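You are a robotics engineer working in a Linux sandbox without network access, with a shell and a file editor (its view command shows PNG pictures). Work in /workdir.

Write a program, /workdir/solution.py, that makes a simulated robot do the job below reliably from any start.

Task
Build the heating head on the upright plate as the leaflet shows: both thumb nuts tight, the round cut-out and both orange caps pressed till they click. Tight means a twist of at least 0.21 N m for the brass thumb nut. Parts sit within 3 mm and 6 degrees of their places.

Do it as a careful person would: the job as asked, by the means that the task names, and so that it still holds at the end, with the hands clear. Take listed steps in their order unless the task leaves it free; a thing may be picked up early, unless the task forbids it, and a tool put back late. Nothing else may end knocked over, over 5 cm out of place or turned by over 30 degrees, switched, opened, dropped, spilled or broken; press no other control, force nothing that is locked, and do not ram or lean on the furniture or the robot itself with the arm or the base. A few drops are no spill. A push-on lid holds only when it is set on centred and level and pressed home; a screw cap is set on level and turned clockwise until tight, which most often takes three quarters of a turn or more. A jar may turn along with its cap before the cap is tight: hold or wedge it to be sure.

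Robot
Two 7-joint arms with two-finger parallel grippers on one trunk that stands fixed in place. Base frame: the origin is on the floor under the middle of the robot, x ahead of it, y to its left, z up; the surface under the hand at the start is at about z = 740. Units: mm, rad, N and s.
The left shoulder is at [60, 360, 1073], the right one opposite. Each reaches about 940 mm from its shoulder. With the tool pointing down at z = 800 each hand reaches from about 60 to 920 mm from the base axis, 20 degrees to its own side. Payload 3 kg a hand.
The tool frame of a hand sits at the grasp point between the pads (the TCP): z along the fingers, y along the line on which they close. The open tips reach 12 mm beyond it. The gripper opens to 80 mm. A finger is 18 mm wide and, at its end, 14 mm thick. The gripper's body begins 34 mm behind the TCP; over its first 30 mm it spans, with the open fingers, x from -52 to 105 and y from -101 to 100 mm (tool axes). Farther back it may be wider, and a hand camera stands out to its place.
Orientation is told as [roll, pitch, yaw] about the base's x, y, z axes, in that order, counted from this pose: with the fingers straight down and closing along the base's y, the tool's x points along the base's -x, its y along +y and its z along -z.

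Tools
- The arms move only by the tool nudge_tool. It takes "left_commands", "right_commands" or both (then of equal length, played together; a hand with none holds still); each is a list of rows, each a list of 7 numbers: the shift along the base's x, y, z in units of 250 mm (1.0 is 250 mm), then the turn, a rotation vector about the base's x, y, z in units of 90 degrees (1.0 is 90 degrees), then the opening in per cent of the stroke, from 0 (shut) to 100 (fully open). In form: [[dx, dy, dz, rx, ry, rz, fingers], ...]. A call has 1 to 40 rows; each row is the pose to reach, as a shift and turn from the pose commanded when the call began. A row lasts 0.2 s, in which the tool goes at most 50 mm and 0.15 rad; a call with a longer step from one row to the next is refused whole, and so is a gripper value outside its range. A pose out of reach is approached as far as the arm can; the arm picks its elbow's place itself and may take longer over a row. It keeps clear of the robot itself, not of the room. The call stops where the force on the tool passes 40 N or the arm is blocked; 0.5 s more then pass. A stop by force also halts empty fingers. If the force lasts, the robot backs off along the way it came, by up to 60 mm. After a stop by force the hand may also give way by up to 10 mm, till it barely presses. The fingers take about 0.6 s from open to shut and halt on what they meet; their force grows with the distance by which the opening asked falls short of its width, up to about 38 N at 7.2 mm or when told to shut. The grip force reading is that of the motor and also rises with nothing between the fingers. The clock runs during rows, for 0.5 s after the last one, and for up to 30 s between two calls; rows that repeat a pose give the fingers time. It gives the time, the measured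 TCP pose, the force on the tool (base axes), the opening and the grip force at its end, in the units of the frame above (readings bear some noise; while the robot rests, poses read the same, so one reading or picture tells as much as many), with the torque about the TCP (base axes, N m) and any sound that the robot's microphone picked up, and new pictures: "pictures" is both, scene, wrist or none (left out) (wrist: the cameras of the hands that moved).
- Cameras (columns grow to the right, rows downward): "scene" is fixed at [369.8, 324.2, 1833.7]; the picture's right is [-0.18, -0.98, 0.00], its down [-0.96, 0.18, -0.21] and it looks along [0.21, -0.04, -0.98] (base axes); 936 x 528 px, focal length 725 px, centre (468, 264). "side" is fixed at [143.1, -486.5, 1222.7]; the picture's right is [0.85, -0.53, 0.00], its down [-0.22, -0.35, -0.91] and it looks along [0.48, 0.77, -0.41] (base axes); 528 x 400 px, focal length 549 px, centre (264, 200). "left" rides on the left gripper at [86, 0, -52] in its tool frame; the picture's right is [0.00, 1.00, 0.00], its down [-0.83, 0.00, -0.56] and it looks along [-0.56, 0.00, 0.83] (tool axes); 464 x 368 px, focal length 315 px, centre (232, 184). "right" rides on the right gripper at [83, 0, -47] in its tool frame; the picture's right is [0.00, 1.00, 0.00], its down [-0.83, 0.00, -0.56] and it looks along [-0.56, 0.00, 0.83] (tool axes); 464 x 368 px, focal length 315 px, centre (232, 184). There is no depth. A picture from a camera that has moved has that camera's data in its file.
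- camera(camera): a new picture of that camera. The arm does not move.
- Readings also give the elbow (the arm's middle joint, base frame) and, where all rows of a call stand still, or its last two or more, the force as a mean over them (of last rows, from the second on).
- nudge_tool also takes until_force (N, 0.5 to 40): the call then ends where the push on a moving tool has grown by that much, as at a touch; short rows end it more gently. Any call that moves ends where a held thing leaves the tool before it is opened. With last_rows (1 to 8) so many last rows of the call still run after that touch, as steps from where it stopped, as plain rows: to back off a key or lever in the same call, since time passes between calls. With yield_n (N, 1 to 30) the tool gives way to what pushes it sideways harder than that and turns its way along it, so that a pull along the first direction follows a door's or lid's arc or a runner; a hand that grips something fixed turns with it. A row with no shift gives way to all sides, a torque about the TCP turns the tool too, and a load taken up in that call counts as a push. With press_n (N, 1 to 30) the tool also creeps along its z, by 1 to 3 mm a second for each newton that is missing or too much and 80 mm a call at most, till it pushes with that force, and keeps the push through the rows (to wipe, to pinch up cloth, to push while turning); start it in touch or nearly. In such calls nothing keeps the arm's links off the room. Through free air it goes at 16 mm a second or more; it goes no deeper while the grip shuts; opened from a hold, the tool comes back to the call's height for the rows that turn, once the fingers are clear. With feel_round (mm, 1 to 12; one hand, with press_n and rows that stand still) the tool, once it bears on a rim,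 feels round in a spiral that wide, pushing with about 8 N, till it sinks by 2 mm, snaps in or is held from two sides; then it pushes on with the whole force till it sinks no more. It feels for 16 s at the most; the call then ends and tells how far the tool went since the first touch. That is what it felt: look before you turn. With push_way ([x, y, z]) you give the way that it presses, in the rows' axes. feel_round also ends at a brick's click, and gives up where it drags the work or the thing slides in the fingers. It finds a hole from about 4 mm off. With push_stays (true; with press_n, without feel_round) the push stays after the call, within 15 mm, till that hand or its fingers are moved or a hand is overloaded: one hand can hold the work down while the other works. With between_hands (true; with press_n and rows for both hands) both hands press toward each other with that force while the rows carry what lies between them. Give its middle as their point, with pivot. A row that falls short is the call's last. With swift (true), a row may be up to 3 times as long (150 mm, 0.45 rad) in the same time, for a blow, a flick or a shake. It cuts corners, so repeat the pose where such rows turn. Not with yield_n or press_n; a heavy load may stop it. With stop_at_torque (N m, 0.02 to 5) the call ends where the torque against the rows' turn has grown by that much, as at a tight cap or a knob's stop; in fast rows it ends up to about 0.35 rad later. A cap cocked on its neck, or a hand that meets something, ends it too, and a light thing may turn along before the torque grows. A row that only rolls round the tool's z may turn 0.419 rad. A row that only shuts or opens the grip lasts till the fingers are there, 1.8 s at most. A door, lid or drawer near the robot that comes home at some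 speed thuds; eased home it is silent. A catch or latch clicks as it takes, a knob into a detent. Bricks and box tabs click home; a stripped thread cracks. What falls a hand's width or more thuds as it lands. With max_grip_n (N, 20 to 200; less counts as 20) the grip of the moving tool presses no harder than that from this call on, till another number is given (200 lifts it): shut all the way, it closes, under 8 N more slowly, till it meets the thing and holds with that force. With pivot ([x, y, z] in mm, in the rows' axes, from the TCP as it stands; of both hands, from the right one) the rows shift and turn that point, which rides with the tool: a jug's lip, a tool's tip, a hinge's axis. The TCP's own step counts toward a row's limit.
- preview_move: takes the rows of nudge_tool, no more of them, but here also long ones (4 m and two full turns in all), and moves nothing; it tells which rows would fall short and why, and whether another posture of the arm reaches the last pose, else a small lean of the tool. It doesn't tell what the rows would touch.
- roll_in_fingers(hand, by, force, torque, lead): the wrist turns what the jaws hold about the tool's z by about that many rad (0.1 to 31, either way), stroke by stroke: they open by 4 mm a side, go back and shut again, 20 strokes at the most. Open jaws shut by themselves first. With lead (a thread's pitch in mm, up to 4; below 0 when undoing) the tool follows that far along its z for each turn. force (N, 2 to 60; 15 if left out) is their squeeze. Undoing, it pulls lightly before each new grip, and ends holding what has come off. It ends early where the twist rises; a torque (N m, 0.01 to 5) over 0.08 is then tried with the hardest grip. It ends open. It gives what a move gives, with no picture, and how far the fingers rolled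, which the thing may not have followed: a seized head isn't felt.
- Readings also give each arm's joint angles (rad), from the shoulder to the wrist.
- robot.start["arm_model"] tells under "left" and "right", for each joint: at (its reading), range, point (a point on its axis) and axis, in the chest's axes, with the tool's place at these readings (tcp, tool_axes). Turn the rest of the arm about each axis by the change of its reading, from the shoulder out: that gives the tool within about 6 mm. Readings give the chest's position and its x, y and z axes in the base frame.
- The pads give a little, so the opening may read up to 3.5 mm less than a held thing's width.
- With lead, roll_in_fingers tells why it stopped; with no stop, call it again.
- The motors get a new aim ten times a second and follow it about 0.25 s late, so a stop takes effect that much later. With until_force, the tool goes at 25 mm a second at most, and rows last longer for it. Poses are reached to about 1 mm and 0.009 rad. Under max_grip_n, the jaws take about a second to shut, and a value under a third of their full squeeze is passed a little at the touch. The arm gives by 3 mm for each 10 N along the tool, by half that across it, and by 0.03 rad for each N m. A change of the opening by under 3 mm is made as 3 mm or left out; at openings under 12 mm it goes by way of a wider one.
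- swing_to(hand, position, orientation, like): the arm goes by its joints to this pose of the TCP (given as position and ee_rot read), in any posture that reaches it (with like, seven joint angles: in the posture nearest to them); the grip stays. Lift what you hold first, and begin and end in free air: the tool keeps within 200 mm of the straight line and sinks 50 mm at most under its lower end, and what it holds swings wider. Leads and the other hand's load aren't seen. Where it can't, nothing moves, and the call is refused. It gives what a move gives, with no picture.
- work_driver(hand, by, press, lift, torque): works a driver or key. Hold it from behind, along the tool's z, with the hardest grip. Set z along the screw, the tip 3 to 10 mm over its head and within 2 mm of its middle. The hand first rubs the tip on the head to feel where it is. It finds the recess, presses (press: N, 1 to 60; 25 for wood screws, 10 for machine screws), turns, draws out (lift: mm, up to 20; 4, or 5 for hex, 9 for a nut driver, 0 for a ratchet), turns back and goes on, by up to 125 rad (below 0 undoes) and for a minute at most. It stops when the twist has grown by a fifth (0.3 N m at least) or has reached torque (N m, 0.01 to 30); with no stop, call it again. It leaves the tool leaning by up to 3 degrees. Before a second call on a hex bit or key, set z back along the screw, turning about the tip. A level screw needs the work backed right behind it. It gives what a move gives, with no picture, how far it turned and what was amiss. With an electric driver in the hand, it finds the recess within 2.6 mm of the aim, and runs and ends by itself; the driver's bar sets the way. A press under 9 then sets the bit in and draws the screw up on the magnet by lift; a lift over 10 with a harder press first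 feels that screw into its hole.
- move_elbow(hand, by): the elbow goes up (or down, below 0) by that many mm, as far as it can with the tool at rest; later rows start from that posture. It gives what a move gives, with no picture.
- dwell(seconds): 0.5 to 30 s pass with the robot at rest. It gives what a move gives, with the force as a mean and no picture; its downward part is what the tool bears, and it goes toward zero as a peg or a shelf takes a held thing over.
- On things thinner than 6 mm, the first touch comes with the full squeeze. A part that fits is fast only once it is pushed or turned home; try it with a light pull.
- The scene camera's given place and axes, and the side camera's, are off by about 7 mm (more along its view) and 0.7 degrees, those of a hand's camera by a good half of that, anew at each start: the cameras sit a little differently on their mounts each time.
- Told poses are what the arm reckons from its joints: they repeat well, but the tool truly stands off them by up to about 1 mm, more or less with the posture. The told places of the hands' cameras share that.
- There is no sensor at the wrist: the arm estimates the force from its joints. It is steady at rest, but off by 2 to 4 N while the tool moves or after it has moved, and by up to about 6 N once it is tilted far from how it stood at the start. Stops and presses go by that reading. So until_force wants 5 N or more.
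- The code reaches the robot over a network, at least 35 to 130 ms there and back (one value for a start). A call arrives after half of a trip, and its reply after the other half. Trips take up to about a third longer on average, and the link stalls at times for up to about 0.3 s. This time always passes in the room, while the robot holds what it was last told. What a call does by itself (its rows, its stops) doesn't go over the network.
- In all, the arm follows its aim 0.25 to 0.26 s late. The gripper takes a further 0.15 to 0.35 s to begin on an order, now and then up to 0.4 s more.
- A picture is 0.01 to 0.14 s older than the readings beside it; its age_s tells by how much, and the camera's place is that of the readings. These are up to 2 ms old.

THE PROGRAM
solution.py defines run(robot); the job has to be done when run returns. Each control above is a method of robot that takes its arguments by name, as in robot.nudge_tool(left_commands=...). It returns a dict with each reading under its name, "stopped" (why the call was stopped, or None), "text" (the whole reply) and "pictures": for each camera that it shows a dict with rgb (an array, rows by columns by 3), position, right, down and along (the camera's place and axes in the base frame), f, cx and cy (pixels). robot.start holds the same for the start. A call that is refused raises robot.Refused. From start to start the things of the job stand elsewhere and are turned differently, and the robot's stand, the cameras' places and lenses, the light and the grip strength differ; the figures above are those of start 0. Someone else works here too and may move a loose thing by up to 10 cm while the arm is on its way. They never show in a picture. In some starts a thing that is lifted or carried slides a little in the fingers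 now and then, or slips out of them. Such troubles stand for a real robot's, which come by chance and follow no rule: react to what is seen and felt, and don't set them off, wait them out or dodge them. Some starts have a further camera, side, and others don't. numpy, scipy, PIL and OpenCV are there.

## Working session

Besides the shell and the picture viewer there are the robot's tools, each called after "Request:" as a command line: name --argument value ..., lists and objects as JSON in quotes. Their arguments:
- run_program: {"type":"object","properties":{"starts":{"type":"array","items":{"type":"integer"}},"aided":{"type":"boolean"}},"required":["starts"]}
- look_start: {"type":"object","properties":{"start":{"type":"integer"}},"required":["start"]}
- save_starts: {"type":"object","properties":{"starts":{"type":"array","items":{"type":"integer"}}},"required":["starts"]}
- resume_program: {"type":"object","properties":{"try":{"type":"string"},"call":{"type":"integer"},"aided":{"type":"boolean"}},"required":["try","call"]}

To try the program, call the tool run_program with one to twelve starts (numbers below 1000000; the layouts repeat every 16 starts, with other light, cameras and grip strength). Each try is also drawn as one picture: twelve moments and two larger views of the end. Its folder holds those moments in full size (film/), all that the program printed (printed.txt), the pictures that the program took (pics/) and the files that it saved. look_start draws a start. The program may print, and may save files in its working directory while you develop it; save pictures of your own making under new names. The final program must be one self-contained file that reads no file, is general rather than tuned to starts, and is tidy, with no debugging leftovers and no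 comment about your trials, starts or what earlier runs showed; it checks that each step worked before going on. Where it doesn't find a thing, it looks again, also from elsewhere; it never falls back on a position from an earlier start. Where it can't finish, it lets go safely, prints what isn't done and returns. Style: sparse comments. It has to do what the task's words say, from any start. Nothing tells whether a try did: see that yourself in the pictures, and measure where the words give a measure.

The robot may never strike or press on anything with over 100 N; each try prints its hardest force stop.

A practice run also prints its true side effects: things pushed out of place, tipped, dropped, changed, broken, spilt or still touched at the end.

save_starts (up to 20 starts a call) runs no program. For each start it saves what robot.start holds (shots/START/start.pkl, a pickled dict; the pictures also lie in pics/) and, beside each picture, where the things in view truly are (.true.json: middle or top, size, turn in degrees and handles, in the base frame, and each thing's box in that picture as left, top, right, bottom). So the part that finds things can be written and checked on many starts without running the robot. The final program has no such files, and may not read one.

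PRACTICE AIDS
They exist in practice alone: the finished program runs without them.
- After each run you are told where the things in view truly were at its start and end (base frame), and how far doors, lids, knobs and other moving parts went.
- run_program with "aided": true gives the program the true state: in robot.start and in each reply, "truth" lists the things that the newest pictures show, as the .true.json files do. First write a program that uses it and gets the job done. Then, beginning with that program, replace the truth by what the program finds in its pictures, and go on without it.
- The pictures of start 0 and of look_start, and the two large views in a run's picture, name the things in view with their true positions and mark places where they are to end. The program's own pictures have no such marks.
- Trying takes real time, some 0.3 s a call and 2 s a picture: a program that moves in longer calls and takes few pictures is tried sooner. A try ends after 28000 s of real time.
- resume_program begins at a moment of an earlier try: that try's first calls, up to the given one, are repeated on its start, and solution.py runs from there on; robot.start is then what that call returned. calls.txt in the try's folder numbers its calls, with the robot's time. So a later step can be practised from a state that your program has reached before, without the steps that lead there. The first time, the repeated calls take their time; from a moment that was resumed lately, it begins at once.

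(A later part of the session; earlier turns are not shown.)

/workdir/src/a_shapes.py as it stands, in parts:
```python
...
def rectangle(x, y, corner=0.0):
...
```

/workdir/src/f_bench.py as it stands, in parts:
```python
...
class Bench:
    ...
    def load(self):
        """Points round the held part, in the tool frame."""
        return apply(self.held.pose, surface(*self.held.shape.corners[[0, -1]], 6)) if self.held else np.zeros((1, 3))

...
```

Request:
run_program --starts '[209,211,214,215,216,218,220,221]' --aided true

```text
start 209: the program ran to its end; ended at 878 s after 473 calls; force stops 1, the hardest at 40 N; side effects: none; picture: runs/039_start209/film.png
truly, at the start (base frame, mm): hairpin heating element middle [682.0, 575.0, 804.0], turned -90.0 degrees; brass heat sensor middle [817.0, 524.0, 763.0], turned -62.0 degrees; red thermal link middle [671.0, 339.0, 768.0], turned -91.0 degrees; blue ceramic bead middle [661.0, 128.0, 754.0], turned 41.0 degrees; steel spacer middle [625.0, -43.0, 749.0], turned 22.0 degrees; white ceramic bush middle [624.0, 553.0, 775.0], turned -90.0 degrees; blue ceramic bead middle [530.0, 327.0, 746.0], turned 107.0 degrees; steel spacer middle [604.0, 265.0, 749.0], turned 174.0 degrees; white ceramic bush middle [624.0, 513.0, 775.0], turned -90.0 degrees; steel heat shield middle [701.0, 817.0, 746.0], turned 163.0 degrees; brown insulating pad middle [789.0, 195.0, 745.0], turned 176.0 degrees; black flange middle [829.0, 54.0, 746.0], turned -6.0 degrees; yellow earth tag middle [668.0, 160.0, 753.0], turned -88.0 degrees; steel washer middle [689.0, 85.0, 749.0], turned -79.0 degrees; brass thumb nut middle [829.0, 275.0, 747.0], turned -84.0 degrees; orange terminal cap middle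 [516.0, 582.0, 746.0], turned 54.0 degrees
truly, at the end (base frame, mm): hairpin heating element middle [705.0, 350.0, 852.0], turned -90.0 degrees; brass heat sensor middle [705.0, 313.0, 847.0], turned -48.0 degrees; red thermal link middle [705.0, 387.0, 850.0], turned -9.0 degrees; blue ceramic bead middle [705.0, 369.0, 862.0], turned 39.0 degrees; steel spacer middle [705.0, 406.0, 863.0], turned 39.0 degrees; white ceramic bush middle [624.0, 553.0, 775.0], turned -90.0 degrees; blue ceramic bead middle [705.0, 332.0, 862.0], turned 158.0 degrees; steel spacer middle [705.0, 294.0, 863.0], turned 135.0 degrees; white ceramic bush middle [624.0, 513.0, 775.0], turned -90.0 degrees; steel heat shield middle [701.0, 817.0, 746.0], turned 163.0 degrees; brown insulating pad middle [789.0, 195.0, 745.0], turned 176.0 degrees; black flange middle [829.0, 54.0, 746.0], turned -6.0 degrees; yellow earth tag middle [668.0, 160.0, 753.0], turned -88.0 degrees; steel washer middle [659.0, 130.0, 749.0], turned -79.0 degrees; brass thumb nut middle [829.0, 275.0, 747.0], turned -84.0 degrees; orange terminal cap middle [517.0, 581.0, 746.0], turned -36.0 degrees
END calls 473 t 878.2 cpu 169

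start 211: the program ran to its end; ended at 831 s after 444 calls; force stops 0; side effects: none; picture: runs/039_start211/film.png
truly, at the start (base frame, mm): hairpin heating element middle [582.0, 475.0, 804.0], turned -90.0 degrees; brass heat sensor middle [458.0, 307.0, 763.0], turned 140.0 degrees; red thermal link middle [741.0, 524.0, 758.0], turned 176.0 degrees; blue ceramic bead middle [752.0, 387.0, 746.0], turned -148.0 degrees; steel spacer middle [442.0, -28.0, 749.0], turned -60.0 degrees; white ceramic bush middle [524.0, 453.0, 775.0], turned -90.0 degrees; blue ceramic bead middle [739.0, 140.0, 746.0], turned -36.0 degrees; steel spacer middle [536.0, -128.0, 749.0], turned 2.0 degrees; white ceramic bush middle [524.0, 413.0, 775.0], turned -90.0 degrees; steel heat shield middle [715.0, 301.0, 746.0], turned -77.0 degrees; brown insulating pad middle [418.0, 169.0, 745.0], turned 72.0 degrees; black flange middle [707.0, 0.0, 746.0], turned 137.0 degrees; yellow earth tag middle [562.0, 33.0, 753.0], turned -96.0 degrees; steel washer middle [586.0, -14.0, 749.0], turned -107.0 degrees; brass thumb nut middle [476.0, -139.0, 747.0], turned 2.0 degrees; orange terminal cap middle [595.0, 672.0, 746.0], turned -84.0 degrees
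truly, at the end (base frame, mm): hairpin heating element middle [605.0, 251.0, 852.0], turned -90.0 degrees; brass heat sensor middle [605.0, 213.0, 847.0], turned 79.0 degrees; red thermal link middle [605.0, 287.0, 850.0], turned 139.0 degrees; blue ceramic bead middle [605.0, 270.0, 862.0], turned -126.0 degrees; steel spacer middle [606.0, 306.0, 863.0], turned -11.0 degrees; white ceramic bush middle [524.0, 453.0, 775.0], turned -90.0 degrees; blue ceramic bead middle [605.0, 231.0, 862.0], turned -53.0 degrees; steel spacer middle [605.0, 194.0, 863.0], turned 55.0 degrees; white ceramic bush middle [524.0, 413.0, 775.0], turned -90.0 degrees; steel heat shield middle [715.0, 301.0, 746.0], turned -77.0 degrees; brown insulating pad middle [418.0, 169.0, 745.0], turned 72.0 degrees; black flange middle [707.0, 0.0, 746.0], turned 137.0 degrees; yellow earth tag middle [562.0, 33.0, 753.0], turned -96.0 degrees; steel washer middle [586.0, -14.0, 749.0], turned -107.0 degrees; brass thumb nut middle [476.0, -139.0, 747.0], turned 2.0 degrees; orange terminal cap middle [595.0, 672.0, 746.0], turned -84.0 degrees
END calls 444 t 831.0 cpu 172 112:the arm was stopped on its way | 118:the arm was stopped on its way

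start 214: the program ran to its end; ended at 720 s after 388 calls; force stops 0; side effects: none; picture: runs/039_start214/film.png
truly, at the start (base frame, mm): hairpin heating element middle [582.0, 675.0, 804.0], turned -90.0 degrees; brass heat sensor middle [510.0, 578.0, 763.0], turned -166.0 degrees; red thermal link middle [470.0, 552.0, 758.0], turned -129.0 degrees; blue ceramic bead middle [636.0, 591.0, 746.0], turned 65.0 degrees; steel spacer middle [382.0, 215.0, 749.0], turned -137.0 degrees; white ceramic bush middle [524.0, 653.0, 775.0], turned -90.0 degrees; blue ceramic bead middle [688.0, 501.0, 746.0], turned 135.0 degrees; steel spacer middle [463.0, 159.0, 749.0], turned -81.0 degrees; white ceramic bush middle [524.0, 613.0, 775.0], turned -90.0 degrees; steel heat shield middle [641.0, 892.0, 746.0], turned 99.0 degrees; brown insulating pad middle [407.0, 403.0, 745.0], turned -12.0 degrees; black flange middle [727.0, 289.0, 746.0], turned 108.0 degrees; yellow earth tag middle [552.0, 263.0, 757.0], turned -96.0 degrees; steel washer middle [546.0, 187.0, 749.0], turned -115.0 degrees; brass thumb nut middle [632.0, 106.0, 747.0], turned 81.0 degrees; orange terminal cap middle [745.0, 689.0, 746.0], turned -85.0 degrees
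truly, at the end (base frame, mm): hairpin heating element middle [605.0, 449.0, 852.0], turned -90.0 degrees; brass heat sensor middle [605.0, 413.0, 847.0], turned -168.0 degrees; red thermal link middle [605.0, 487.0, 850.0], turned -135.0 degrees; blue ceramic bead middle [605.0, 469.0, 862.0], turned 91.0 degrees; steel spacer middle [606.0, 506.0, 863.0], turned -121.0 degrees; white ceramic bush middle [524.0, 653.0, 775.0], turned -90.0 degrees; blue ceramic bead middle [605.0, 431.0, 862.0], turned -7.0 degrees; steel spacer middle [605.0, 394.0, 863.0], turned -132.0 degrees; white ceramic bush middle [524.0, 613.0, 775.0], turned -90.0 degrees; steel heat shield middle [641.0, 892.0, 746.0], turned 99.0 degrees; brown insulating pad middle [407.0, 403.0, 745.0], turned -12.0 degrees; black flange middle [727.0, 289.0, 746.0], turned 108.0 degrees; yellow earth tag middle [552.0, 263.0, 757.0], turned -96.0 degrees; steel washer middle [546.0, 187.0, 749.0], turned -115.0 degrees; brass thumb nut middle [632.0, 106.0, 747.0], turned 81.0 degrees; orange terminal cap middle [745.0, 689.0, 746.0], turned -85.0 degrees
END calls 388 t 719.8 cpu 146 211:the bead is no longer where it was

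start 215: the program ran to its end; ended at 709 s after 374 calls; force stops 0; side effects: none; picture: runs/039_start215/film.png
truly, at the start (base frame, mm): hairpin heating element middle [632.0, 575.0, 804.0], turned -90.0 degrees; brass heat sensor middle [527.0, 714.0, 763.0], turned 76.0 degrees; red thermal link middle [692.0, 588.0, 758.0], turned -93.0 degrees; blue ceramic bead middle [519.0, 294.0, 746.0], turned 121.0 degrees; steel spacer middle [556.0, -62.0, 749.0], turned 178.0 degrees; white ceramic bush middle [574.0, 553.0, 775.0], turned -90.0 degrees; blue ceramic bead middle [499.0, 239.0, 746.0], turned 22.0 degrees; steel spacer middle [695.0, 137.0, 749.0], turned 151.0 degrees; white ceramic bush middle [574.0, 513.0, 775.0], turned -90.0 degrees; steel heat shield middle [829.0, 690.0, 746.0], turned -168.0 degrees; brown insulating pad middle [420.0, 349.0, 745.0], turned -50.0 degrees; black flange middle [773.0, 25.0, 746.0], turned 94.0 degrees; yellow earth tag middle [600.0, 133.0, 753.0], turned -91.0 degrees; steel washer middle [619.0, 72.0, 754.0], turned -83.0 degrees; brass thumb nut middle [787.0, 363.0, 747.0], turned 165.0 degrees; orange terminal cap middle [430.0, 551.0, 746.0], turned 150.0 degrees
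truly, at the end (base frame, mm): hairpin heating element middle [655.0, 350.0, 852.0], turned -90.0 degrees; brass heat sensor middle [655.0, 313.0, 847.0], turned 43.0 degrees; red thermal link middle [656.0, 387.0, 850.0], turned -71.0 degrees; blue ceramic bead middle [655.0, 331.0, 862.0], turned 164.0 degrees; steel spacer middle [655.0, 294.0, 863.0], turned -141.0 degrees; white ceramic bush middle [574.0, 553.0, 775.0], turned -90.0 degrees; blue ceramic bead middle [655.0, 370.0, 862.0], turned 51.0 degrees; steel spacer middle [655.0, 406.0, 863.0], turned -141.0 degrees; white ceramic bush middle [574.0, 513.0, 775.0], turned -90.0 degrees; steel heat shield middle [829.0, 690.0, 746.0], turned -168.0 degrees; brown insulating pad middle [420.0, 349.0, 745.0], turned -50.0 degrees; black flange middle [773.0, 25.0, 746.0], turned 94.0 degrees; yellow earth tag middle [600.0, 133.0, 753.0], turned -91.0 degrees; steel washer middle [619.0, 72.0, 754.0], turned -83.0 degrees; brass thumb nut middle [787.0, 363.0, 747.0], turned 165.0 degrees; orange terminal cap middle [430.0, 551.0, 746.0], turned 150.0 degrees
END calls 374 t 709.2 cpu 151 155:there is no room to take the link

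start 216: the program ran to its end; ended at 929 s after 505 calls; force stops 0; side effects: none; picture: runs/039_start216/film.png
truly, at the start (base frame, mm): hairpin heating element middle [682.0, 625.0, 804.0], turned -90.0 degrees; brass heat sensor middle [756.0, 633.0, 763.0], turned -5.0 degrees; red thermal link middle [667.0, 813.0, 758.0], turned -1.0 degrees; blue ceramic bead middle [767.0, 544.0, 746.0], turned 69.0 degrees; steel spacer middle [699.0, -4.0, 749.0], turned 136.0 degrees; white ceramic bush middle [624.0, 603.0, 775.0], turned -90.0 degrees; blue ceramic bead middle [610.0, 290.0, 746.0], turned 75.0 degrees; steel spacer middle [613.0, 362.0, 749.0], turned -124.0 degrees; white ceramic bush middle [624.0, 563.0, 775.0], turned -90.0 degrees; steel heat shield middle [492.0, 673.0, 746.0], turned -92.0 degrees; brown insulating pad middle [530.0, 410.0, 745.0], turned 100.0 degrees; black flange middle [804.0, 413.0, 746.0], turned 91.0 degrees; yellow earth tag middle [646.0, 217.0, 760.0], turned -75.0 degrees; steel washer middle [666.0, 139.0, 749.0], turned -101.0 degrees; brass thumb nut middle [864.0, 123.0, 747.0], turned 71.0 degrees; orange terminal cap middle [787.0, 593.0, 746.0], turned 81.0 degrees
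truly, at the end (base frame, mm): hairpin heating element middle [705.0, 400.0, 852.0], turned 90.0 degrees; brass heat sensor middle [705.0, 363.0, 847.0], turned 15.0 degrees; red thermal link middle [705.0, 437.0, 850.0], turned 75.0 degrees; blue ceramic bead middle [705.0, 420.0, 862.0], turned 70.0 degrees; steel spacer middle [705.0, 456.0, 863.0], turned -112.0 degrees; white ceramic bush middle [624.0, 603.0, 775.0], turned -90.0 degrees; blue ceramic bead middle [705.0, 382.0, 862.0], turned 80.0 degrees; steel spacer middle [705.0, 345.0, 863.0], turned -124.0 degrees; white ceramic bush middle [624.0, 563.0, 775.0], turned -90.0 degrees; steel heat shield middle [492.0, 674.0, 746.0], turned -92.0 degrees; brown insulating pad middle [530.0, 406.0, 745.0], turned 102.0 degrees; black flange middle [804.0, 413.0, 746.0], turned 91.0 degrees; yellow earth tag middle [646.0, 217.0, 760.0], turned -75.0 degrees; steel washer middle [666.0, 139.0, 749.0], turned -101.0 degrees; brass thumb nut middle [864.0, 123.0, 747.0], turned 71.0 degrees; orange terminal cap middle [787.0, 593.0, 746.0], turned 81.0 degrees
END calls 505 t 928.6 cpu 185

start 218: the program ran to its end; ended at 1220 s after 599 calls; force stops 4, the hardest at 40 N; side effects: none; picture: runs/039_start218/film.png
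truly, at the start (base frame, mm): hairpin heating element middle [582.0, 575.0, 804.0], turned -90.0 degrees; brass heat sensor middle [551.0, 413.0, 763.0], turned 148.0 degrees; red thermal link middle [581.0, 455.0, 758.0], turned 41.0 degrees; blue ceramic bead middle [737.0, 0.0, 746.0], turned 163.0 degrees; steel spacer middle [521.0, 311.0, 749.0], turned -62.0 degrees; white ceramic bush middle [524.0, 553.0, 775.0], turned -90.0 degrees; blue ceramic bead middle [476.0, 336.0, 746.0], turned 13.0 degrees; steel spacer middle [542.0, 2.0, 749.0], turned 74.0 degrees; white ceramic bush middle [524.0, 513.0, 775.0], turned -90.0 degrees; steel heat shield middle [684.0, 534.0, 746.0], turned -79.0 degrees; brown insulating pad middle [359.0, 285.0, 745.0], turned -27.0 degrees; black flange middle [412.0, 89.0, 746.0], turned -11.0 degrees; yellow earth tag middle [551.0, 171.0, 762.0], turned -87.0 degrees; steel washer middle [558.0, 118.0, 749.0], turned -105.0 degrees; brass thumb nut middle [720.0, 53.0, 747.0], turned 131.0 degrees; orange terminal cap middle [476.0, 532.0, 746.0], turned 122.0 degrees
truly, at the end (base frame, mm): hairpin heating element middle [605.0, 350.0, 852.0], turned 90.0 degrees; brass heat sensor middle [605.0, 313.0, 847.0], turned 7.0 degrees; red thermal link middle [605.0, 386.0, 850.0], turned -1.0 degrees; blue ceramic bead middle [605.0, 369.0, 862.0], turned -151.0 degrees; steel spacer middle [605.0, 294.0, 863.0], turned 156.0 degrees; white ceramic bush middle [524.0, 553.0, 775.0], turned -89.0 degrees; blue ceramic bead middle [605.0, 331.0, 862.0], turned 3.0 degrees; steel spacer middle [605.0, 406.0, 863.0], turned -88.0 degrees; white ceramic bush middle [510.0, 529.0, 781.0], turned -138.0 degrees; steel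 heat shield middle [684.0, 534.0, 746.0], turned -79.0 degrees; brown insulating pad middle [359.0, 285.0, 745.0], turned -27.0 degrees; black flange middle [412.0, 89.0, 746.0], turned -11.0 degrees; yellow earth tag middle [551.0, 171.0, 762.0], turned -87.0 degrees; steel washer middle [558.0, 118.0, 749.0], turned -105.0 degrees; brass thumb nut middle [720.0, 53.0, 747.0], turned 131.0 degrees; orange terminal cap middle [476.0, 532.0, 746.0], turned 122.0 degrees
END calls 599 t 1220.4 cpu 258 191:the link has shifted in the fingers

start 220: the program ran to its end; ended at 1179 s after 592 calls; force stops 0; side effects: none; picture: runs/039_start220/film.png
truly, at the start (base frame, mm): hairpin heating element middle [632.0, 525.0, 804.0], turned -90.0 degrees; brass heat sensor middle [570.0, 191.0, 763.0], turned -58.0 degrees; red thermal link middle [373.0, 580.0, 758.0], turned 152.0 degrees; blue ceramic bead middle [574.0, 29.0, 754.0], turned -164.0 degrees; steel spacer middle [575.0, 246.0, 749.0], turned -6.0 degrees; white ceramic bush middle [574.0, 503.0, 775.0], turned -90.0 degrees; blue ceramic bead middle [620.0, 308.0, 756.0], turned 76.0 degrees; steel spacer middle [612.0, 88.0, 757.0], turned -30.0 degrees; white ceramic bush middle [574.0, 463.0, 775.0], turned -90.0 degrees; steel heat shield middle [406.0, 657.0, 746.0], turned -93.0 degrees; brown insulating pad middle [767.0, 367.0, 745.0], turned -72.0 degrees; black flange middle [782.0, 27.0, 746.0], turned 11.0 degrees; yellow earth tag middle [613.0, 125.0, 763.0], turned -90.0 degrees; steel washer middle [612.0, 39.0, 749.0], turned -85.0 degrees; brass thumb nut middle [429.0, 7.0, 747.0], turned 89.0 degrees; orange terminal cap middle [656.0, 637.0, 746.0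], turned 92.0 degrees
truly, at the end (base frame, mm): hairpin heating element middle [655.0, 300.0, 852.0], turned -90.0 degrees; brass heat sensor middle [655.0, 263.0, 847.0], turned -146.0 degrees; red thermal link middle [264.0, 557.0, 747.0], turned 96.0 degrees; blue ceramic bead middle [655.0, 320.0, 862.0], turned -122.0 degrees; steel spacer middle [655.0, 245.0, 863.0], turned -43.0 degrees; white ceramic bush middle [564.0, 522.0, 781.0], turned 31.0 degrees; blue ceramic bead middle [656.0, 282.0, 863.0], turned -134.0 degrees; steel spacer middle [655.0, 356.0, 863.0], turned 72.0 degrees; white ceramic bush middle [574.0, 463.0, 775.0], turned -90.0 degrees; steel heat shield middle [406.0, 657.0, 746.0], turned -93.0 degrees; brown insulating pad middle [767.0, 367.0, 745.0], turned -72.0 degrees; black flange middle [782.0, 27.0, 746.0], turned 11.0 degrees; yellow earth tag middle [613.0, 125.0, 763.0], turned -90.0 degrees; steel washer middle [612.0, 39.0, 749.0], turned -85.0 degrees; brass thumb nut middle [429.0, 7.0, 747.0], turned 89.0 degrees; orange terminal cap middle [656.0, 637.0, 746.0], turned 92.0 degrees
END calls 593 t 1179.2 cpu 247 FAILED link

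start 221: the program ran to its end; ended at 856 s after 467 calls; force stops 0; side effects: none; picture: runs/039_start221/film.png
truly, at the start (base frame, mm): hairpin heating element middle [632.0, 525.0, 804.0], turned -90.0 degrees; brass heat sensor middle [724.0, 666.0, 763.0], turned 36.0 degrees; red thermal link middle [552.0, 354.0, 758.0], turned -160.0 degrees; blue ceramic bead middle [482.0, 55.0, 746.0], turned -32.0 degrees; steel spacer middle [556.0, 237.0, 749.0], turned 141.0 degrees; white ceramic bush middle [574.0, 503.0, 775.0], turned -90.0 degrees; blue ceramic bead middle [695.0, 61.0, 746.0], turned -12.0 degrees; steel spacer middle [400.0, 23.0, 749.0], turned -64.0 degrees; white ceramic bush middle [574.0, 463.0, 775.0], turned -90.0 degrees; steel heat shield middle [410.0, 399.0, 746.0], turned 6.0 degrees; brown insulating pad middle [417.0, 199.0, 745.0], turned -98.0 degrees; black flange middle [793.0, 45.0, 746.0], turned -126.0 degrees; yellow earth tag middle [604.0, 107.0, 753.0], turned -66.0 degrees; steel washer middle [609.0, 58.0, 749.0], turned -81.0 degrees; brass thumb nut middle [739.0, 236.0, 747.0], turned -155.0 degrees; orange terminal cap middle [706.0, 478.0, 746.0], turned 15.0 degrees
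truly, at the end (base frame, mm): hairpin heating element middle [655.0, 300.0, 852.0], turned -90.0 degrees; brass heat sensor middle [655.0, 263.0, 847.0], turned -73.0 degrees; red thermal link middle [655.0, 337.0, 850.0], turned -36.0 degrees; blue ceramic bead middle [655.0, 320.0, 862.0], turned 47.0 degrees; steel spacer middle [655.0, 244.0, 863.0], turned 26.0 degrees; white ceramic bush middle [574.0, 503.0, 775.0], turned -90.0 degrees; blue ceramic bead middle [655.0, 281.0, 862.0], turned 162.0 degrees; steel spacer middle [655.0, 356.0, 863.0], turned -32.0 degrees; white ceramic bush middle [574.0, 463.0, 775.0], turned -90.0 degrees; steel heat shield middle [410.0, 399.0, 746.0], turned 6.0 degrees; brown insulating pad middle [417.0, 199.0, 745.0], turned -98.0 degrees; black flange middle [793.0, 45.0, 746.0], turned -126.0 degrees; yellow earth tag middle [604.0, 107.0, 753.0], turned -66.0 degrees; steel washer middle [609.0, 58.0, 749.0], turned -81.0 degrees; brass thumb nut middle [739.0, 236.0, 747.0], turned -155.0 degrees; orange terminal cap middle [706.0, 478.0, 746.0], turned 15.0 degrees
END calls 467 t 856.4 cpu 163
```

```bash
cd /workdir/dev; for r in 209 211 218 220; do echo == $r leant $(grep -c leant ../runs/039_start$r/calls.log); grep -E "STEP|SETBACK|seize|SET DOWN|DRAG|FAILED|TEST" ../runs/039_start$r/calls.log | cut -c1-130 | head -24; done; for r in 209 218; do W=220 ./lg 039_start$r 1 600 | grep -n -i -E "force|40 N|STOP" | head; done
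```

```text
== 209 leant 0
# === STEP 0 element call 73 cpu 57 mem 270
# seize element:0.64[681.9 575.1 804.1] [0, 0, 0] open 52 cost 0.1 firm True corr [0.04, -0.05, 0.02]
# TEST DROP element
# SETBACK pick the element slipped out of the fingers
# seize element:0.69[704.1 565.  777.6]t90 [-1, 0, 0] open 52 cost 11.1 firm True corr [-0.18, -0.1, -0.06]
# SET DOWN element:0.44[48.9 -0.2  7.1]t90 True
# seize element:0.77[504.6 514.8 743.7]t89 [90, 0, 0] open 52 cost 11.1 firm True corr [-0.02, -0.18, 0.03]
# SET DOWN element:0.34[49.4 -0.1  9.2]t90 True
# seize element:0.76[460.2 614.9 743.5]t89 [135, 50, 0] open 46 cost 7.4 firm True corr [0.05, 0.03, -0.09]
# SET DOWN element:0.78[24.3 -0.5 46.5]t39 True
# seize element:0.58[681.2 574.8 803.8] [0, 0, 0] open 52 cost 0.0 firm True corr [0.11, 0.11, 0.01]
# === STEP 1 link call 195 cpu 93 mem 270
# seize link:0.44[670.7 339.3 767.7] [-166, 20, 0] open 17 cost 5.7 firm True corr [0.73, 0.31, -0.68]
# TEST DROP link
# SETBACK pick the link slipped out of the fingers
# seize link:0.78[633.1 321.9 757.3] [4, 0, 0] open 23 cost 0.2 firm True corr [0.65, -0.16, -1.01]
# === STEP 2 sensor call 259 cpu 111 mem 270
# seize sensor:0.89[816.6 524.7 762.3] [-124, 0, 0] open 23 cost 0.0 firm True corr [-0.03, 0.06, -0.49]
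# === STEP 3 bead call 286 cpu 119 mem 270
# seize bead:0.87[529.8 327.2 745.8] [44, 0, 0] open 25 cost 0.0 firm True corr [0.16, 0.04, -0.48]
# TEST DROP bead
# SETBACK pick the bead slipped out of the fingers
# seize bead:0.85[660.7 127.7 753.6] [-39, 0, 0] open 25 cost 0.0 firm True corr [0.05, -0.1, -0.79]
# === STEP 4 bead call 336 cpu 131 mem 270
== 211 leant 0
# === STEP 0 element call 68 cpu 61 mem 267
# seize element:0.66[582.1 475.2 804.2] [0, 0, 0] open 52 cost 0.0 firm True corr [0.01, 0.01, 0.03]
# TEST DROP element
# SETBACK pick the element slipped out of the fingers
# seize element:0.68[646.8 468.8 760.9]t72 [-1, -10, 0] open 52 cost 8.5 firm True corr [-0.12, 0.04, 0.1]
# SETBACK travel the arm was stopped on its way
# SETBACK travel the arm was stopped on its way
# SET DOWN element:0.51[-41.7   0.2  35.2]t62 True
# seize element:0.59[581.8 475.8 803.9] [0, 0, 0] open 52 cost 0.0 firm True corr [0.11, 0.06, 0.12]
# === STEP 1 link call 157 cpu 88 mem 269
# seize link:0.77[741.3 524.1 758. ] [-42, 0, 0] open 23 cost 0.2 firm True corr [0.13, -0.05, -0.39]
# TEST DROP link
# SETBACK pick the link slipped out of the fingers
# seize link:0.75[766.1 517.5 745.8]t90 [-43, 0, 0] open 23 cost 11.0 firm True corr [0.13, -0.05, -0.41]
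# SET DOWN link:0.83[11.1  0.1  6.6]t91 True
# seize link:0.77[509.2 654.8 745.7]t89 [-136, -30, 0] open 23 cost 6.7 firm True corr [-0.08, -0.11, -0.4]
# === STEP 2 sensor call 227 cpu 109 mem 269
# seize sensor:0.87[458.4 306.7 762.6] [-12, 0, 0] open 23 cost 0.2 firm True corr [-0.18, -0.09, -0.34]
# === STEP 3 bead call 253 cpu 117 mem 269
# seize bead:0.86[739.2 140.6 746.5] [30, 0, 0] open 25 cost 0.0 firm True corr [-0.07, -0.16, -0.02]
# TEST DROP bead
# SETBACK pick the bead slipped out of the fingers
# seize bead:0.85[751.6 387.3 746.4] [15, 0, 0] open 25 cost 0.0 firm True corr [-0.01, 0.09, -0.07]
# === STEP 4 bead call 298 cpu 130 mem 269
== 218 leant 0
# === STEP 0 element call 68 cpu 53 mem 268
# seize element:0.62[582.2 576.1 803.8] [0, 0, 0] open 52 cost 0.0 firm True corr [-0.0, -0.08, -0.23]
# TEST DROP element
# SETBACK pick the element slipped out of the fingers
# seize element:0.63[547.6 553.  777.9]t90 [-3, 50, 0] open 52 cost 4.5 firm True corr [-0.19, -0.16, -0.0]
# === STEP 1 link call 118 cpu 69 mem 268
# seize link:0.84[581.3 456.  758.7] [82, 0, 0] open 23 cost 0.2 firm True corr [0.11, 0.06, 0.14]
# TEST DROP link
# SETBACK pick the link slipped out of the fingers
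# seize link:0.72[571.3 470.4 746.4]t90 [74, 0, 0] open 23 cost 12.7 firm True corr [0.11, -0.12, -0.17]
# SET DOWN link:0.50[-4.4  0.1  6.9]t90 True
# seize link:0.78[404.5 665.9 745.7]t89 [-44, 40, 0] open 23 cost 7.9 firm True corr [-0.14, 0.32, -0.32]
# SETBACK insert the link has shifted in the fingers
# SET DOWN link:0.03[ 2.8 -0.1 16.7]t49 False
# seize link:0.81[403.3 614.4 757.5] [-26, 0, 0] open 23 cost 0.2 firm True corr [0.29, -0.19, -0.79]
# === STEP 2 sensor call 222 cpu 100 mem 268
# DRAG sensor:0.71[547.5 393.3 746.3]t91
# DRAG sensor:0.73[549.1 394.3 746.4]t90
# DRAG sensor:0.78[540.8 392.  744.7]t90
# DRAG sensor:0.83[535.  394.6 745.9]t90
# DRAG sensor:0.81[528.5 402.8 746. ]t90
# DRAG sensor:0.82[526.2 410.4 746.2]t90
# DRAG sensor:0.80[519.1 418.9 746. ]t91
# seize sensor:0.82[511.  427.1 745.8]t90 [-122, 36, 0] open 20 cost 15.0 firm False corr [0.12, 0.17, -0.25]
== 220 leant 0
# === STEP 0 element call 73 cpu 57 mem 270
# seize element:0.61[631.6 524.  803.8] [0, 0, 0] open 52 cost 0.1 firm True corr [0.15, -0.0, -0.23]
# TEST DROP element
# SETBACK pick the element slipped out of the fingers
# seize element:0.66[545.1 491.6 777.7]t89 [-150, 50, -7] open 52 cost 7.0 firm True corr [0.14, 0.02, -0.02]
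# SET DOWN element:0.02[25.9  6.  45.1]t41 False
# seize element:0.76[431.7 463.  743.6]t90 [-76, 50, 0] open 46 cost 7.4 firm True corr [-0.01, 0.1, -0.07]
# === STEP 1 link call 140 cpu 79 mem 270
# seize link:0.83[372.9 579.4 757.5] [4, 0, 0] open 23 cost 0.9 firm True corr [0.21, -0.12, -0.69]
# TEST DROP link
# SETBACK pick the link slipped out of the fingers
# FAILED link too many calls in this step
# === STEP 2 sensor call 343 cpu 185 mem 282
# seize sensor:0.85[569.2 190.2 762.4] [12, 0, 0] open 23 cost 0.0 firm True corr [0.09, -0.05, -0.41]
# === STEP 3 bead call 371 cpu 192 mem 282
# seize bead:0.78[618.9 307.4 755.9] [-165, 50, 0] open 19 cost 13.0 firm True corr [0.09, -0.09, -0.52]
# TEST DROP bead
# SETBACK pick the bead slipped out of the fingers
# seize bead:0.84[572.5  28.8 753.7] [-92, 0, 0] open 25 cost 0.0 firm True corr [0.02, -0.12, -0.61]
# === STEP 4 bead call 418 cpu 204 mem 282
# seize bead:0.78[583.  274.4 746.2]t88 [-134, 34, -1] open 30 cost 13.4 firm False corr [0.15, 0.03, -0.58]
# SET DOWN bead:0.70[-9.4 -0.2 14.7]t87 False
# seize bead:0.83[480.  274.7 746.1]t89 [-133, -30, 0] open 25 cost 6.6 firm True corr [-0.07, -0.15, -0.64]
# SET DOWN bead:0.63[ 2.  -0.3 10.5]t59 True
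96:114 2r d=(0.0 0.0 0.0) g=50.8  -> (504.7 563.6 752.3) F(-1.5 -0.2 -1.2) w=50.8 tz=-0.18 stopped in row 1 (left hand): the force on the tool passed its limit at 40 N (the readings are from after the stop); the commanded p
247:255 4r d=(0.0 0.0 0.0) g=0.0 press_n=6 feel_round=4 push_way=[0, 0, -1] -> (705.2 389.3 870.8) F(-1.3 -0.3 -0.5) w=11.6 tz=0.12 the left tool went since the first touch: [-0.4, 1.9, -21.6] | stopped in row 4 (left hand):
228:232 17r d=(-70.7 70.7 0.0) g=0.0 press_n=7 push_way=[0, 0, -1] -> (505.7 434.9 754.7) F(-0.7 0.5 1.5) w=9.9 tz=0.14 stopped in row 12 (left hand): the force on the tool passed its limit at 40 N (the readings are from aft
265:270 17r d=(-70.7 70.7 0.0) g=0.0 press_n=7 push_way=[0, 0, -1] -> (474.1 455.1 756.8) F(1.0 -0.2 2.7) w=0.0 tz=0.10 stopped in row 17 (left hand): the force on the tool passed its limit at 40 N (the readings are from aft
317:322 11r d=(-42.4 42.4 0.0) g=0.0 press_n=7 push_way=[0, 0, -1] -> (486.1 451.8 753.4) F(-0.8 0.1 0.1) w=1.4 tz=0.13 stopped in row 11 (left hand): the force on the tool passed its limit at 40 N (the readings are from aft
353:360 9r d=(-0.0 0.0 -22.1) g=20.0 uf=6 -> (505.4 413.2 756.0) F(-1.5 -1.2 0.8) w=20.0 tz=0.03 stopped in row 9 (left hand): the force on the tool passed its limit at 40 N (the readings are from after the stop); the comman
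```

```bash
cd /workdir/dev; cat > /tmp/tab.py <<'E'
import pickle,glob,json,numpy as np,cv2
outs=[]
for s in (16,19,22,27):
    f=f'/workdir/shots/{s}/start.pkl'
    try: p=pickle.load(open(f,'rb'))['pictures']['scene']
    except Exception as e: print(e); continue
    xs,ys=np.meshgrid(np.arange(1300,0,-3.),np.arange(1300,-600,-3.),indexing='ij')
    P=np.stack([xs,ys,740+0*xs],-1)-p['position']
    z=P@np.array(p['along']); u=P@np.array(p['right'])/z*p['f']+p['cx']; v=P@np.array(p['down'])/z*p['f']+p['cy']
    im=cv2.remap(np.array(p['rgb']),u.astype('f4'),v.astype('f4'),1)
    for x in range(100,1300,100): cv2.line(im,(0,(1300-x)//3),(15,(1300-x)//3),(255,0,0)); cv2.putText(im,str(x),(16,(1300-x)//3+4),0,.35,(255,0,0))
    for y in range(-400,1300,200): cv2.putText(im,str(y),((1300-y)//3-10,12),0,.35,(255,0,0))
    cv2.rectangle(im,((1300-950)//3,(1300-900)//3),((1300+200)//3,(1300-290)//3),(0,0,255))
    outs.append(im)
cv2.imwrite('/workdir/v/a.png',np.vstack([np.hstack(outs[:2]),np.hstack(outs[2:4])])[...,::-1])
E
ls ../shots | tr '\n' ' '; python3 /tmp/tab.py; W=200 ./lg 039_start211 104 122
```

```text
0 1 10 11 12 13 14 15 2 3 4 5 6 7 8 9 [Errno 2] No such file or directory: '/workdir/shots/16/start.pkl'
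[Errno 2] No such file or directory: '/workdir/shots/19/start.pkl'
[Errno 2] No such file or directory: '/workdir/shots/22/start.pkl'
[Errno 2] No such file or directory: '/workdir/shots/27/start.pkl'
104 9r d=(0.0 0.0 -22.0) g=52.0 uf=6 -> (599.6 469.4 788.4) F(-0.1 0.7 2.2) w=51.8 tz=0.04 
105 2r d=(0.0 0.0 0.0) g=0.0  -> (599.6 469.3 788.5) F(-0.1 0.7 2.3) w=40.4 tz=0.06 
106 5r d=(0.0 0.0 30.0) g=0.0  -> (600.4 468.9 818.2) F(-1.0 -1.1 0.1) w=40.4 tz=-0.04 
# held 107 element:0.51[-41.7   0.2  35.2]t62 moved [-0.1  0.2 -0.2]r[ 0.3 -0.4 -0.1]  err[ 0.6  0.3 -0.3]
# insert element (0, 0, -61) [0, 62, 0]
108 17r d=(17.1 -271.9 209.1) g=0.0  -> (647.1 218.5 1012.2) F(2.2 2.3 1.8) w=40.4 tz=0.28 left hand out of reach, approached as far as the arm can: row 15 (row 15: the arm is stretched; short by 17.0
109 14r d=(-197.1 141.5 67.8) g=0.0  -> (450.7 359.9 1080.0) F(-0.9 -0.3 0.6) w=40.4 tz=-0.10 
110 swing_to position=[450.14, 359.98, 1080.0] orientation=[0.0, 0.0, 0.0] -> (450.7 359.9 1079.6) F(-0.4 -0.1 0.8) w=40.4 tz=0.00 
111 12r d=(166.2 -162.5 -51.8) g=0.0  -> (618.1 201.5 1027.9) F(3.0 2.7 3.1) w=40.4 tz=0.23 left hand out of reach, approached as far as the arm can: row 12 (row 12: the arm is stretched; short by 5.0
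112 4r d=(-17.7 16.8 15.5) g=0.0  -> (600.1 219.0 1043.1) F(2.4 3.1 1.5) w=40.4 tz=0.28 
# SETBACK travel the arm was stopped on its way
113 5r d=(0.0 0.0 45.0) g=0.0  -> (600.6 218.6 1088.2) F(1.8 2.9 2.5) w=40.4 tz=0.25 
# insert element (0, 0, -61) [0, 62, 0]
114 4r d=(16.6 -20.8 -61.1) g=0.0  -> (613.2 202.5 1027.2) F(2.3 2.6 2.5) w=40.4 tz=0.27 left hand out of reach, approached as far as the arm can: row 4 (row 4: the arm is stretched; short by 6.0 mm a
115 12r d=(-163.2 157.5 52.8) g=0.0  -> (449.4 360.5 1079.5) F(0.2 -0.2 0.2) w=40.4 tz=0.09 
116 swing_to position=[449.88, 360.1, 1079.9] orientation=[-0.0, -0.0, 0.0] -> (450.1 360.7 1079.9) F(-0.9 0.7 0.6) w=40.4 tz=-0.06 
117 12r d=(166.8 -163.3 -52.1) g=0.0  -> (619.5 201.5 1026.8) F(3.6 3.3 1.4) w=40.4 tz=0.34 left hand out of reach, approached as far as the arm can: row 12 (row 12: the arm is stretched; short by 5.0
118 4r d=(-17.8 16.7 15.6) g=0.0  -> (600.6 218.7 1043.1) F(2.5 2.7 1.6) w=40.4 tz=0.31 
# SETBACK travel the arm was stopped on its way
119 5r d=(0.0 0.0 45.0) g=0.0  -> (600.9 217.9 1088.6) F(1.7 2.8 2.8) w=40.4 tz=0.27 
# SET DOWN element:0.51[-41.7   0.2  35.2]t62 True
# insert element (30, 0, 4) [0, 62, 0]
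120 11r d=(-8.3 204.5 -118.7) g=0.0  -> (592.5 423.2 968.9) F(2.6 1.9 3.4) w=40.4 tz=0.18 
121 4r d=(0.0 0.0 -56.2) g=0.0  -> (592.6 423.3 913.4) F(2.0 3.2 3.8) w=40.4 tz=0.30 
# held 122 element:0.49[-41.6   0.4  36. ]t62 moved [0.1 0.1 0.8]r[-0.   0.7 -0.2]  err[ 0.2  0.6 -0.3]
# head [122] plate [605.56, 249.2, 853.79] [0.03, 0.66, 0.14] rack [ -53.5  226.  -113.7]r[-0.  -0.3  0.2]Traceback (most recent call last):
  File "/tmp/tab.py", line 15, in <module>
    cv2.imwrite('/workdir/v/a.png',np.vstack([np.hstack(outs[:2]),np.hstack(outs[2:4])])[...,::-1])
                                              ~~~~~~~~~^^^^^^^^^^
    return _nx.concatenate(arrs, 1, dtype=dtype, casting=casting)
           ~~~~~~~~~~~~~~~^^^^^^^^^^^^^^^^^^^^^^^^^^^^^^^^^^^^^^^
ValueError: need at least one array to concatenate
```

View /workdir/v/a.png

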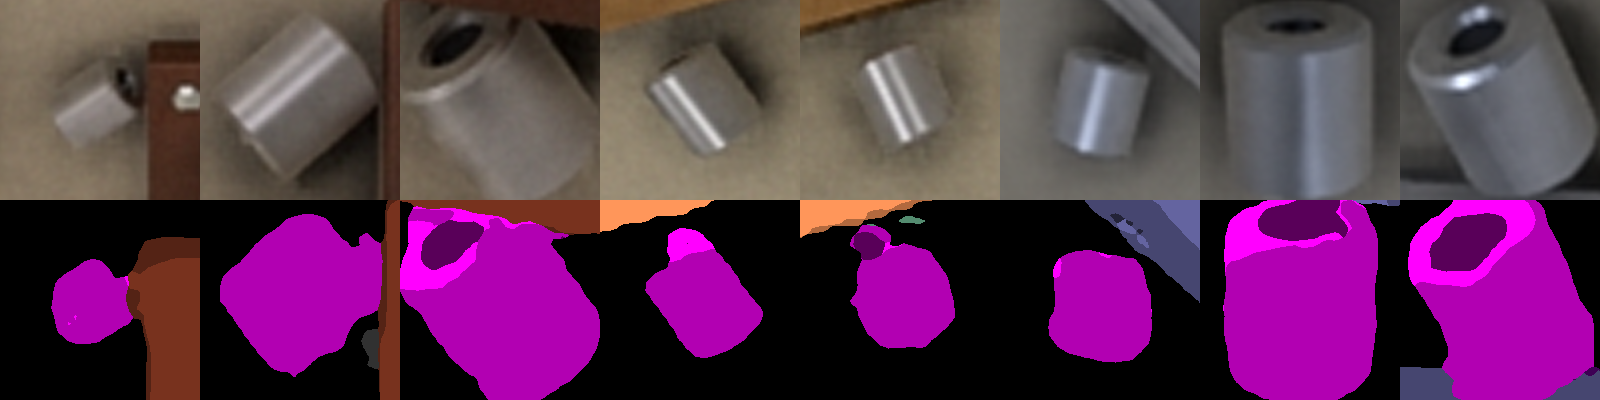

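```bash
cd /workdir/dev; sed -i 's/(16,19,22,27)/(0,3,6,11)/' /tmp/tab.py; python3 /tmp/tab.py
```

```text
(no output)
```

View /workdir/v/a.png

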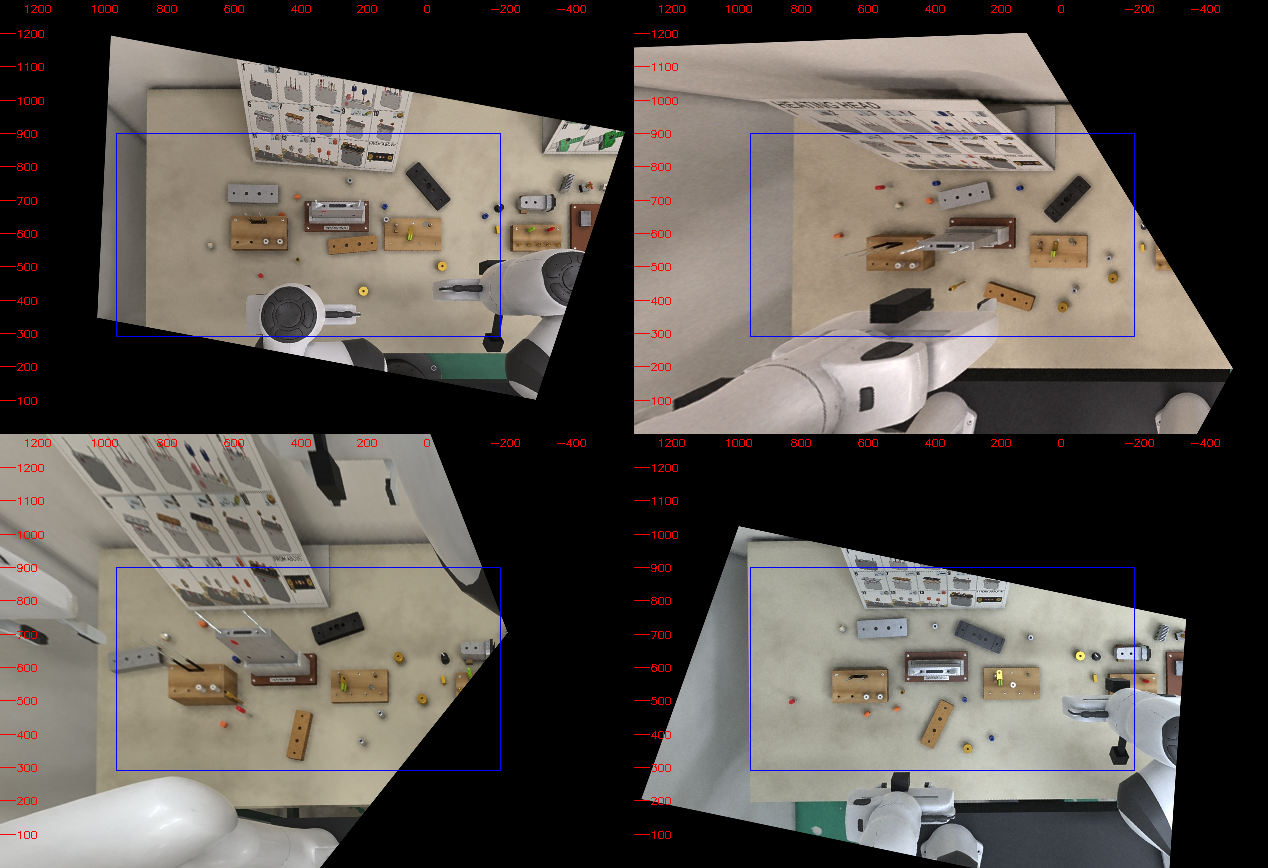

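```bash
cd /workdir; sed -n '100,104p' runs/039_start211/calls.txt | cut -c1-400; ls runs/039_start211/pics | head -5; ls runs/039_start211/pics | wc -l; cat runs/039_start211/pics/$(ls runs/039_start211/pics | grep json | sed -n 20p) | head -c 600; echo; cat dev/harness.py; grep -n "WORKTOP\|on_worktop" src/*.py dev/*.py | cut -c1-170; df -h /workdir | tail -1
```

```text
100 215.2 s nudge_tool
101 216.4 s nudge_tool
102 216.5 s camera
103 217.4 s nudge_tool
104 219.8 s nudge_tool
000_left.json
000_left.png
000_right.json
000_right.png
000_scene.json
222
{"position": [502.5, -84.9, 1112.2], "right": [0.0004, 1.0, 0.0001], "down": [0.7179, -0.0003, 0.6961], "along": [0.6961, -0.0003, -0.7179], "f": 314.7, "cx": 232.0, "cy": 184.0, "age_s": 0.029}
"""logging proxy for dev runs"""
import time,pickle,os,numpy as np,cv2
class Proxy:
    def __init__(s,robot,echo=False):
        s._r=robot; s.limit=1e9; s.truth=None; s.start=robot.start; s.Refused=robot.Refused; s.n=0; s.echo=echo; s.f=open('calls.log','w'); s.pk=open('log.pk','wb'); s.last=robot.start; s.t0=time.time()
        s.put(('start',{k:v for k,v in robot.start.items() if k!='pictures'}))
    def put(s,x): pickle.dump(x,s.pk); s.pk.flush()
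    def note(s,*a):
        line=' '.join(str(np.round(x,2).tolist()) if isinstance(x,(np.ndarray,float,np.floating)) else str(x) for x in a)
        s.f.write('# '+line+'\n'); s.f.flush()
        if s.echo: print('#',line)
    def __getattr__(s,name):
        fn=getattr(s._r,name)
        def call(**kw):
            s.n+=1
            if s.n>s.limit: raise RuntimeError('too many calls in this step')
            try: o=fn(**kw)
            except s.Refused as e: s.note('REFUSED',name,str(e)[:300]); raise
            if name=='camera':
                for k,p in o['pictures'].items():
                    q={a:b for a,b in p.items() if a!='rgb'}; q['png']=cv2.imencode('.png',p['rgb'][...,::-1])[1].tobytes(); s.truth=p['truth']=o.get('truth'); p['n']=s.n; q.update(truth=s.truth,n=s.n,side=k,last={a:b for a,b in s.last.items() if a not in('pictures','text','arm_model')}); s.put(('pic',q))
                line=f'{s.n} camera {kw.get("camera")}'
            else:
                side='right' if 'right_commands' in kw or kw.get('hand')=='right' else 'left'; rows=kw.get(side+'_commands')
                if 'left_position' in o: s.last=o
                R=lambda k,d=1:' '.join(f'{x:.{d}f}' for x in np.atleast_1d(o.get(side+'_'+k,0)))
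                opt=' '.join(f'{k}={np.round(v,2).tolist() if not isinstance(v,str) else v}' for k,v in kw.items() if not k.endswith('commands') and k not in('hand','like'))
                d=f'{len(rows)}r d=({" ".join(f"{x*250:.1f}" for x in rows[-1][:3])}) g={rows[-1][6]*.8:.1f}' if rows else name
                extra=' | '.join(l for l in o['text'].split('\n') if l and not l.startswith(('t:','left_','right_','chest','left joints','right joints','truth','stops so')))
                line=f'{s.n} t={o.get("t",0):.0f} {side[0]} {d} {opt} -> ({R("position")}) rot({R("ee_rot",3)}) F({R("wrist_force")}) w={R("width")} tz={np.atleast_1d(o.get(side+"_wrist_torque",0))[-1]:.2f} {extra[:400]}'
                s.put(('call',dict(n=s.n,name=name,kw=kw,o={a:b for a,b in o.items() if a not in('pictures',)})))
            s.f.write(line+'\n'); s.f.flush()
            if s.echo: print(line)
            return o
        return call
def load(run,pictures=True):
    import glob
    f=open(glob.glob(f'/workdir/runs/{run}*/log.pk')[0],'rb'); out=[]
    while True:
        try: k,v=pickle.load(f)
        except Exception: return out
        if k=='pic' and pictures: v['rgb']=cv2.imdecode(np.frombuffer(v.pop('png'),np.uint8),1)[...,::-1].copy()
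        out.append((k,v))
def pics(run): return [v for k,v in load(run) if k=='pic']
src/d_plan.py:7:WORKTOP = np.array([(290, -200), (900, 950)])
src/d_plan.py:12:def on_worktop(points, margin):
src/d_plan.py:13:    return ((points[..., :2] > WORKTOP[0] + margin) & (points[..., :2] < WORKTOP[1] - margin)).all(-1)
src/d_plan.py:346:    costs[(room[0] < radius + 8) | ~on_worktop(places, 90)] = np.inf
src/d_plan.py:376:                and on_worktop(part.centre + path[-1], 30)):
src/e_scene.py:140:        return distinct(thing for thing in found if thing.score > 0.33 and on_worktop(thing.centre, margin)
src/f_bench.py:21:    xs, ys = (np.linspace(low, high, 2 * count + 1)[1::2] for low, high, count in zip(*WORKTOP, (columns, rows)))
/dev/vda        252G  9.1G   73G  12% /
```

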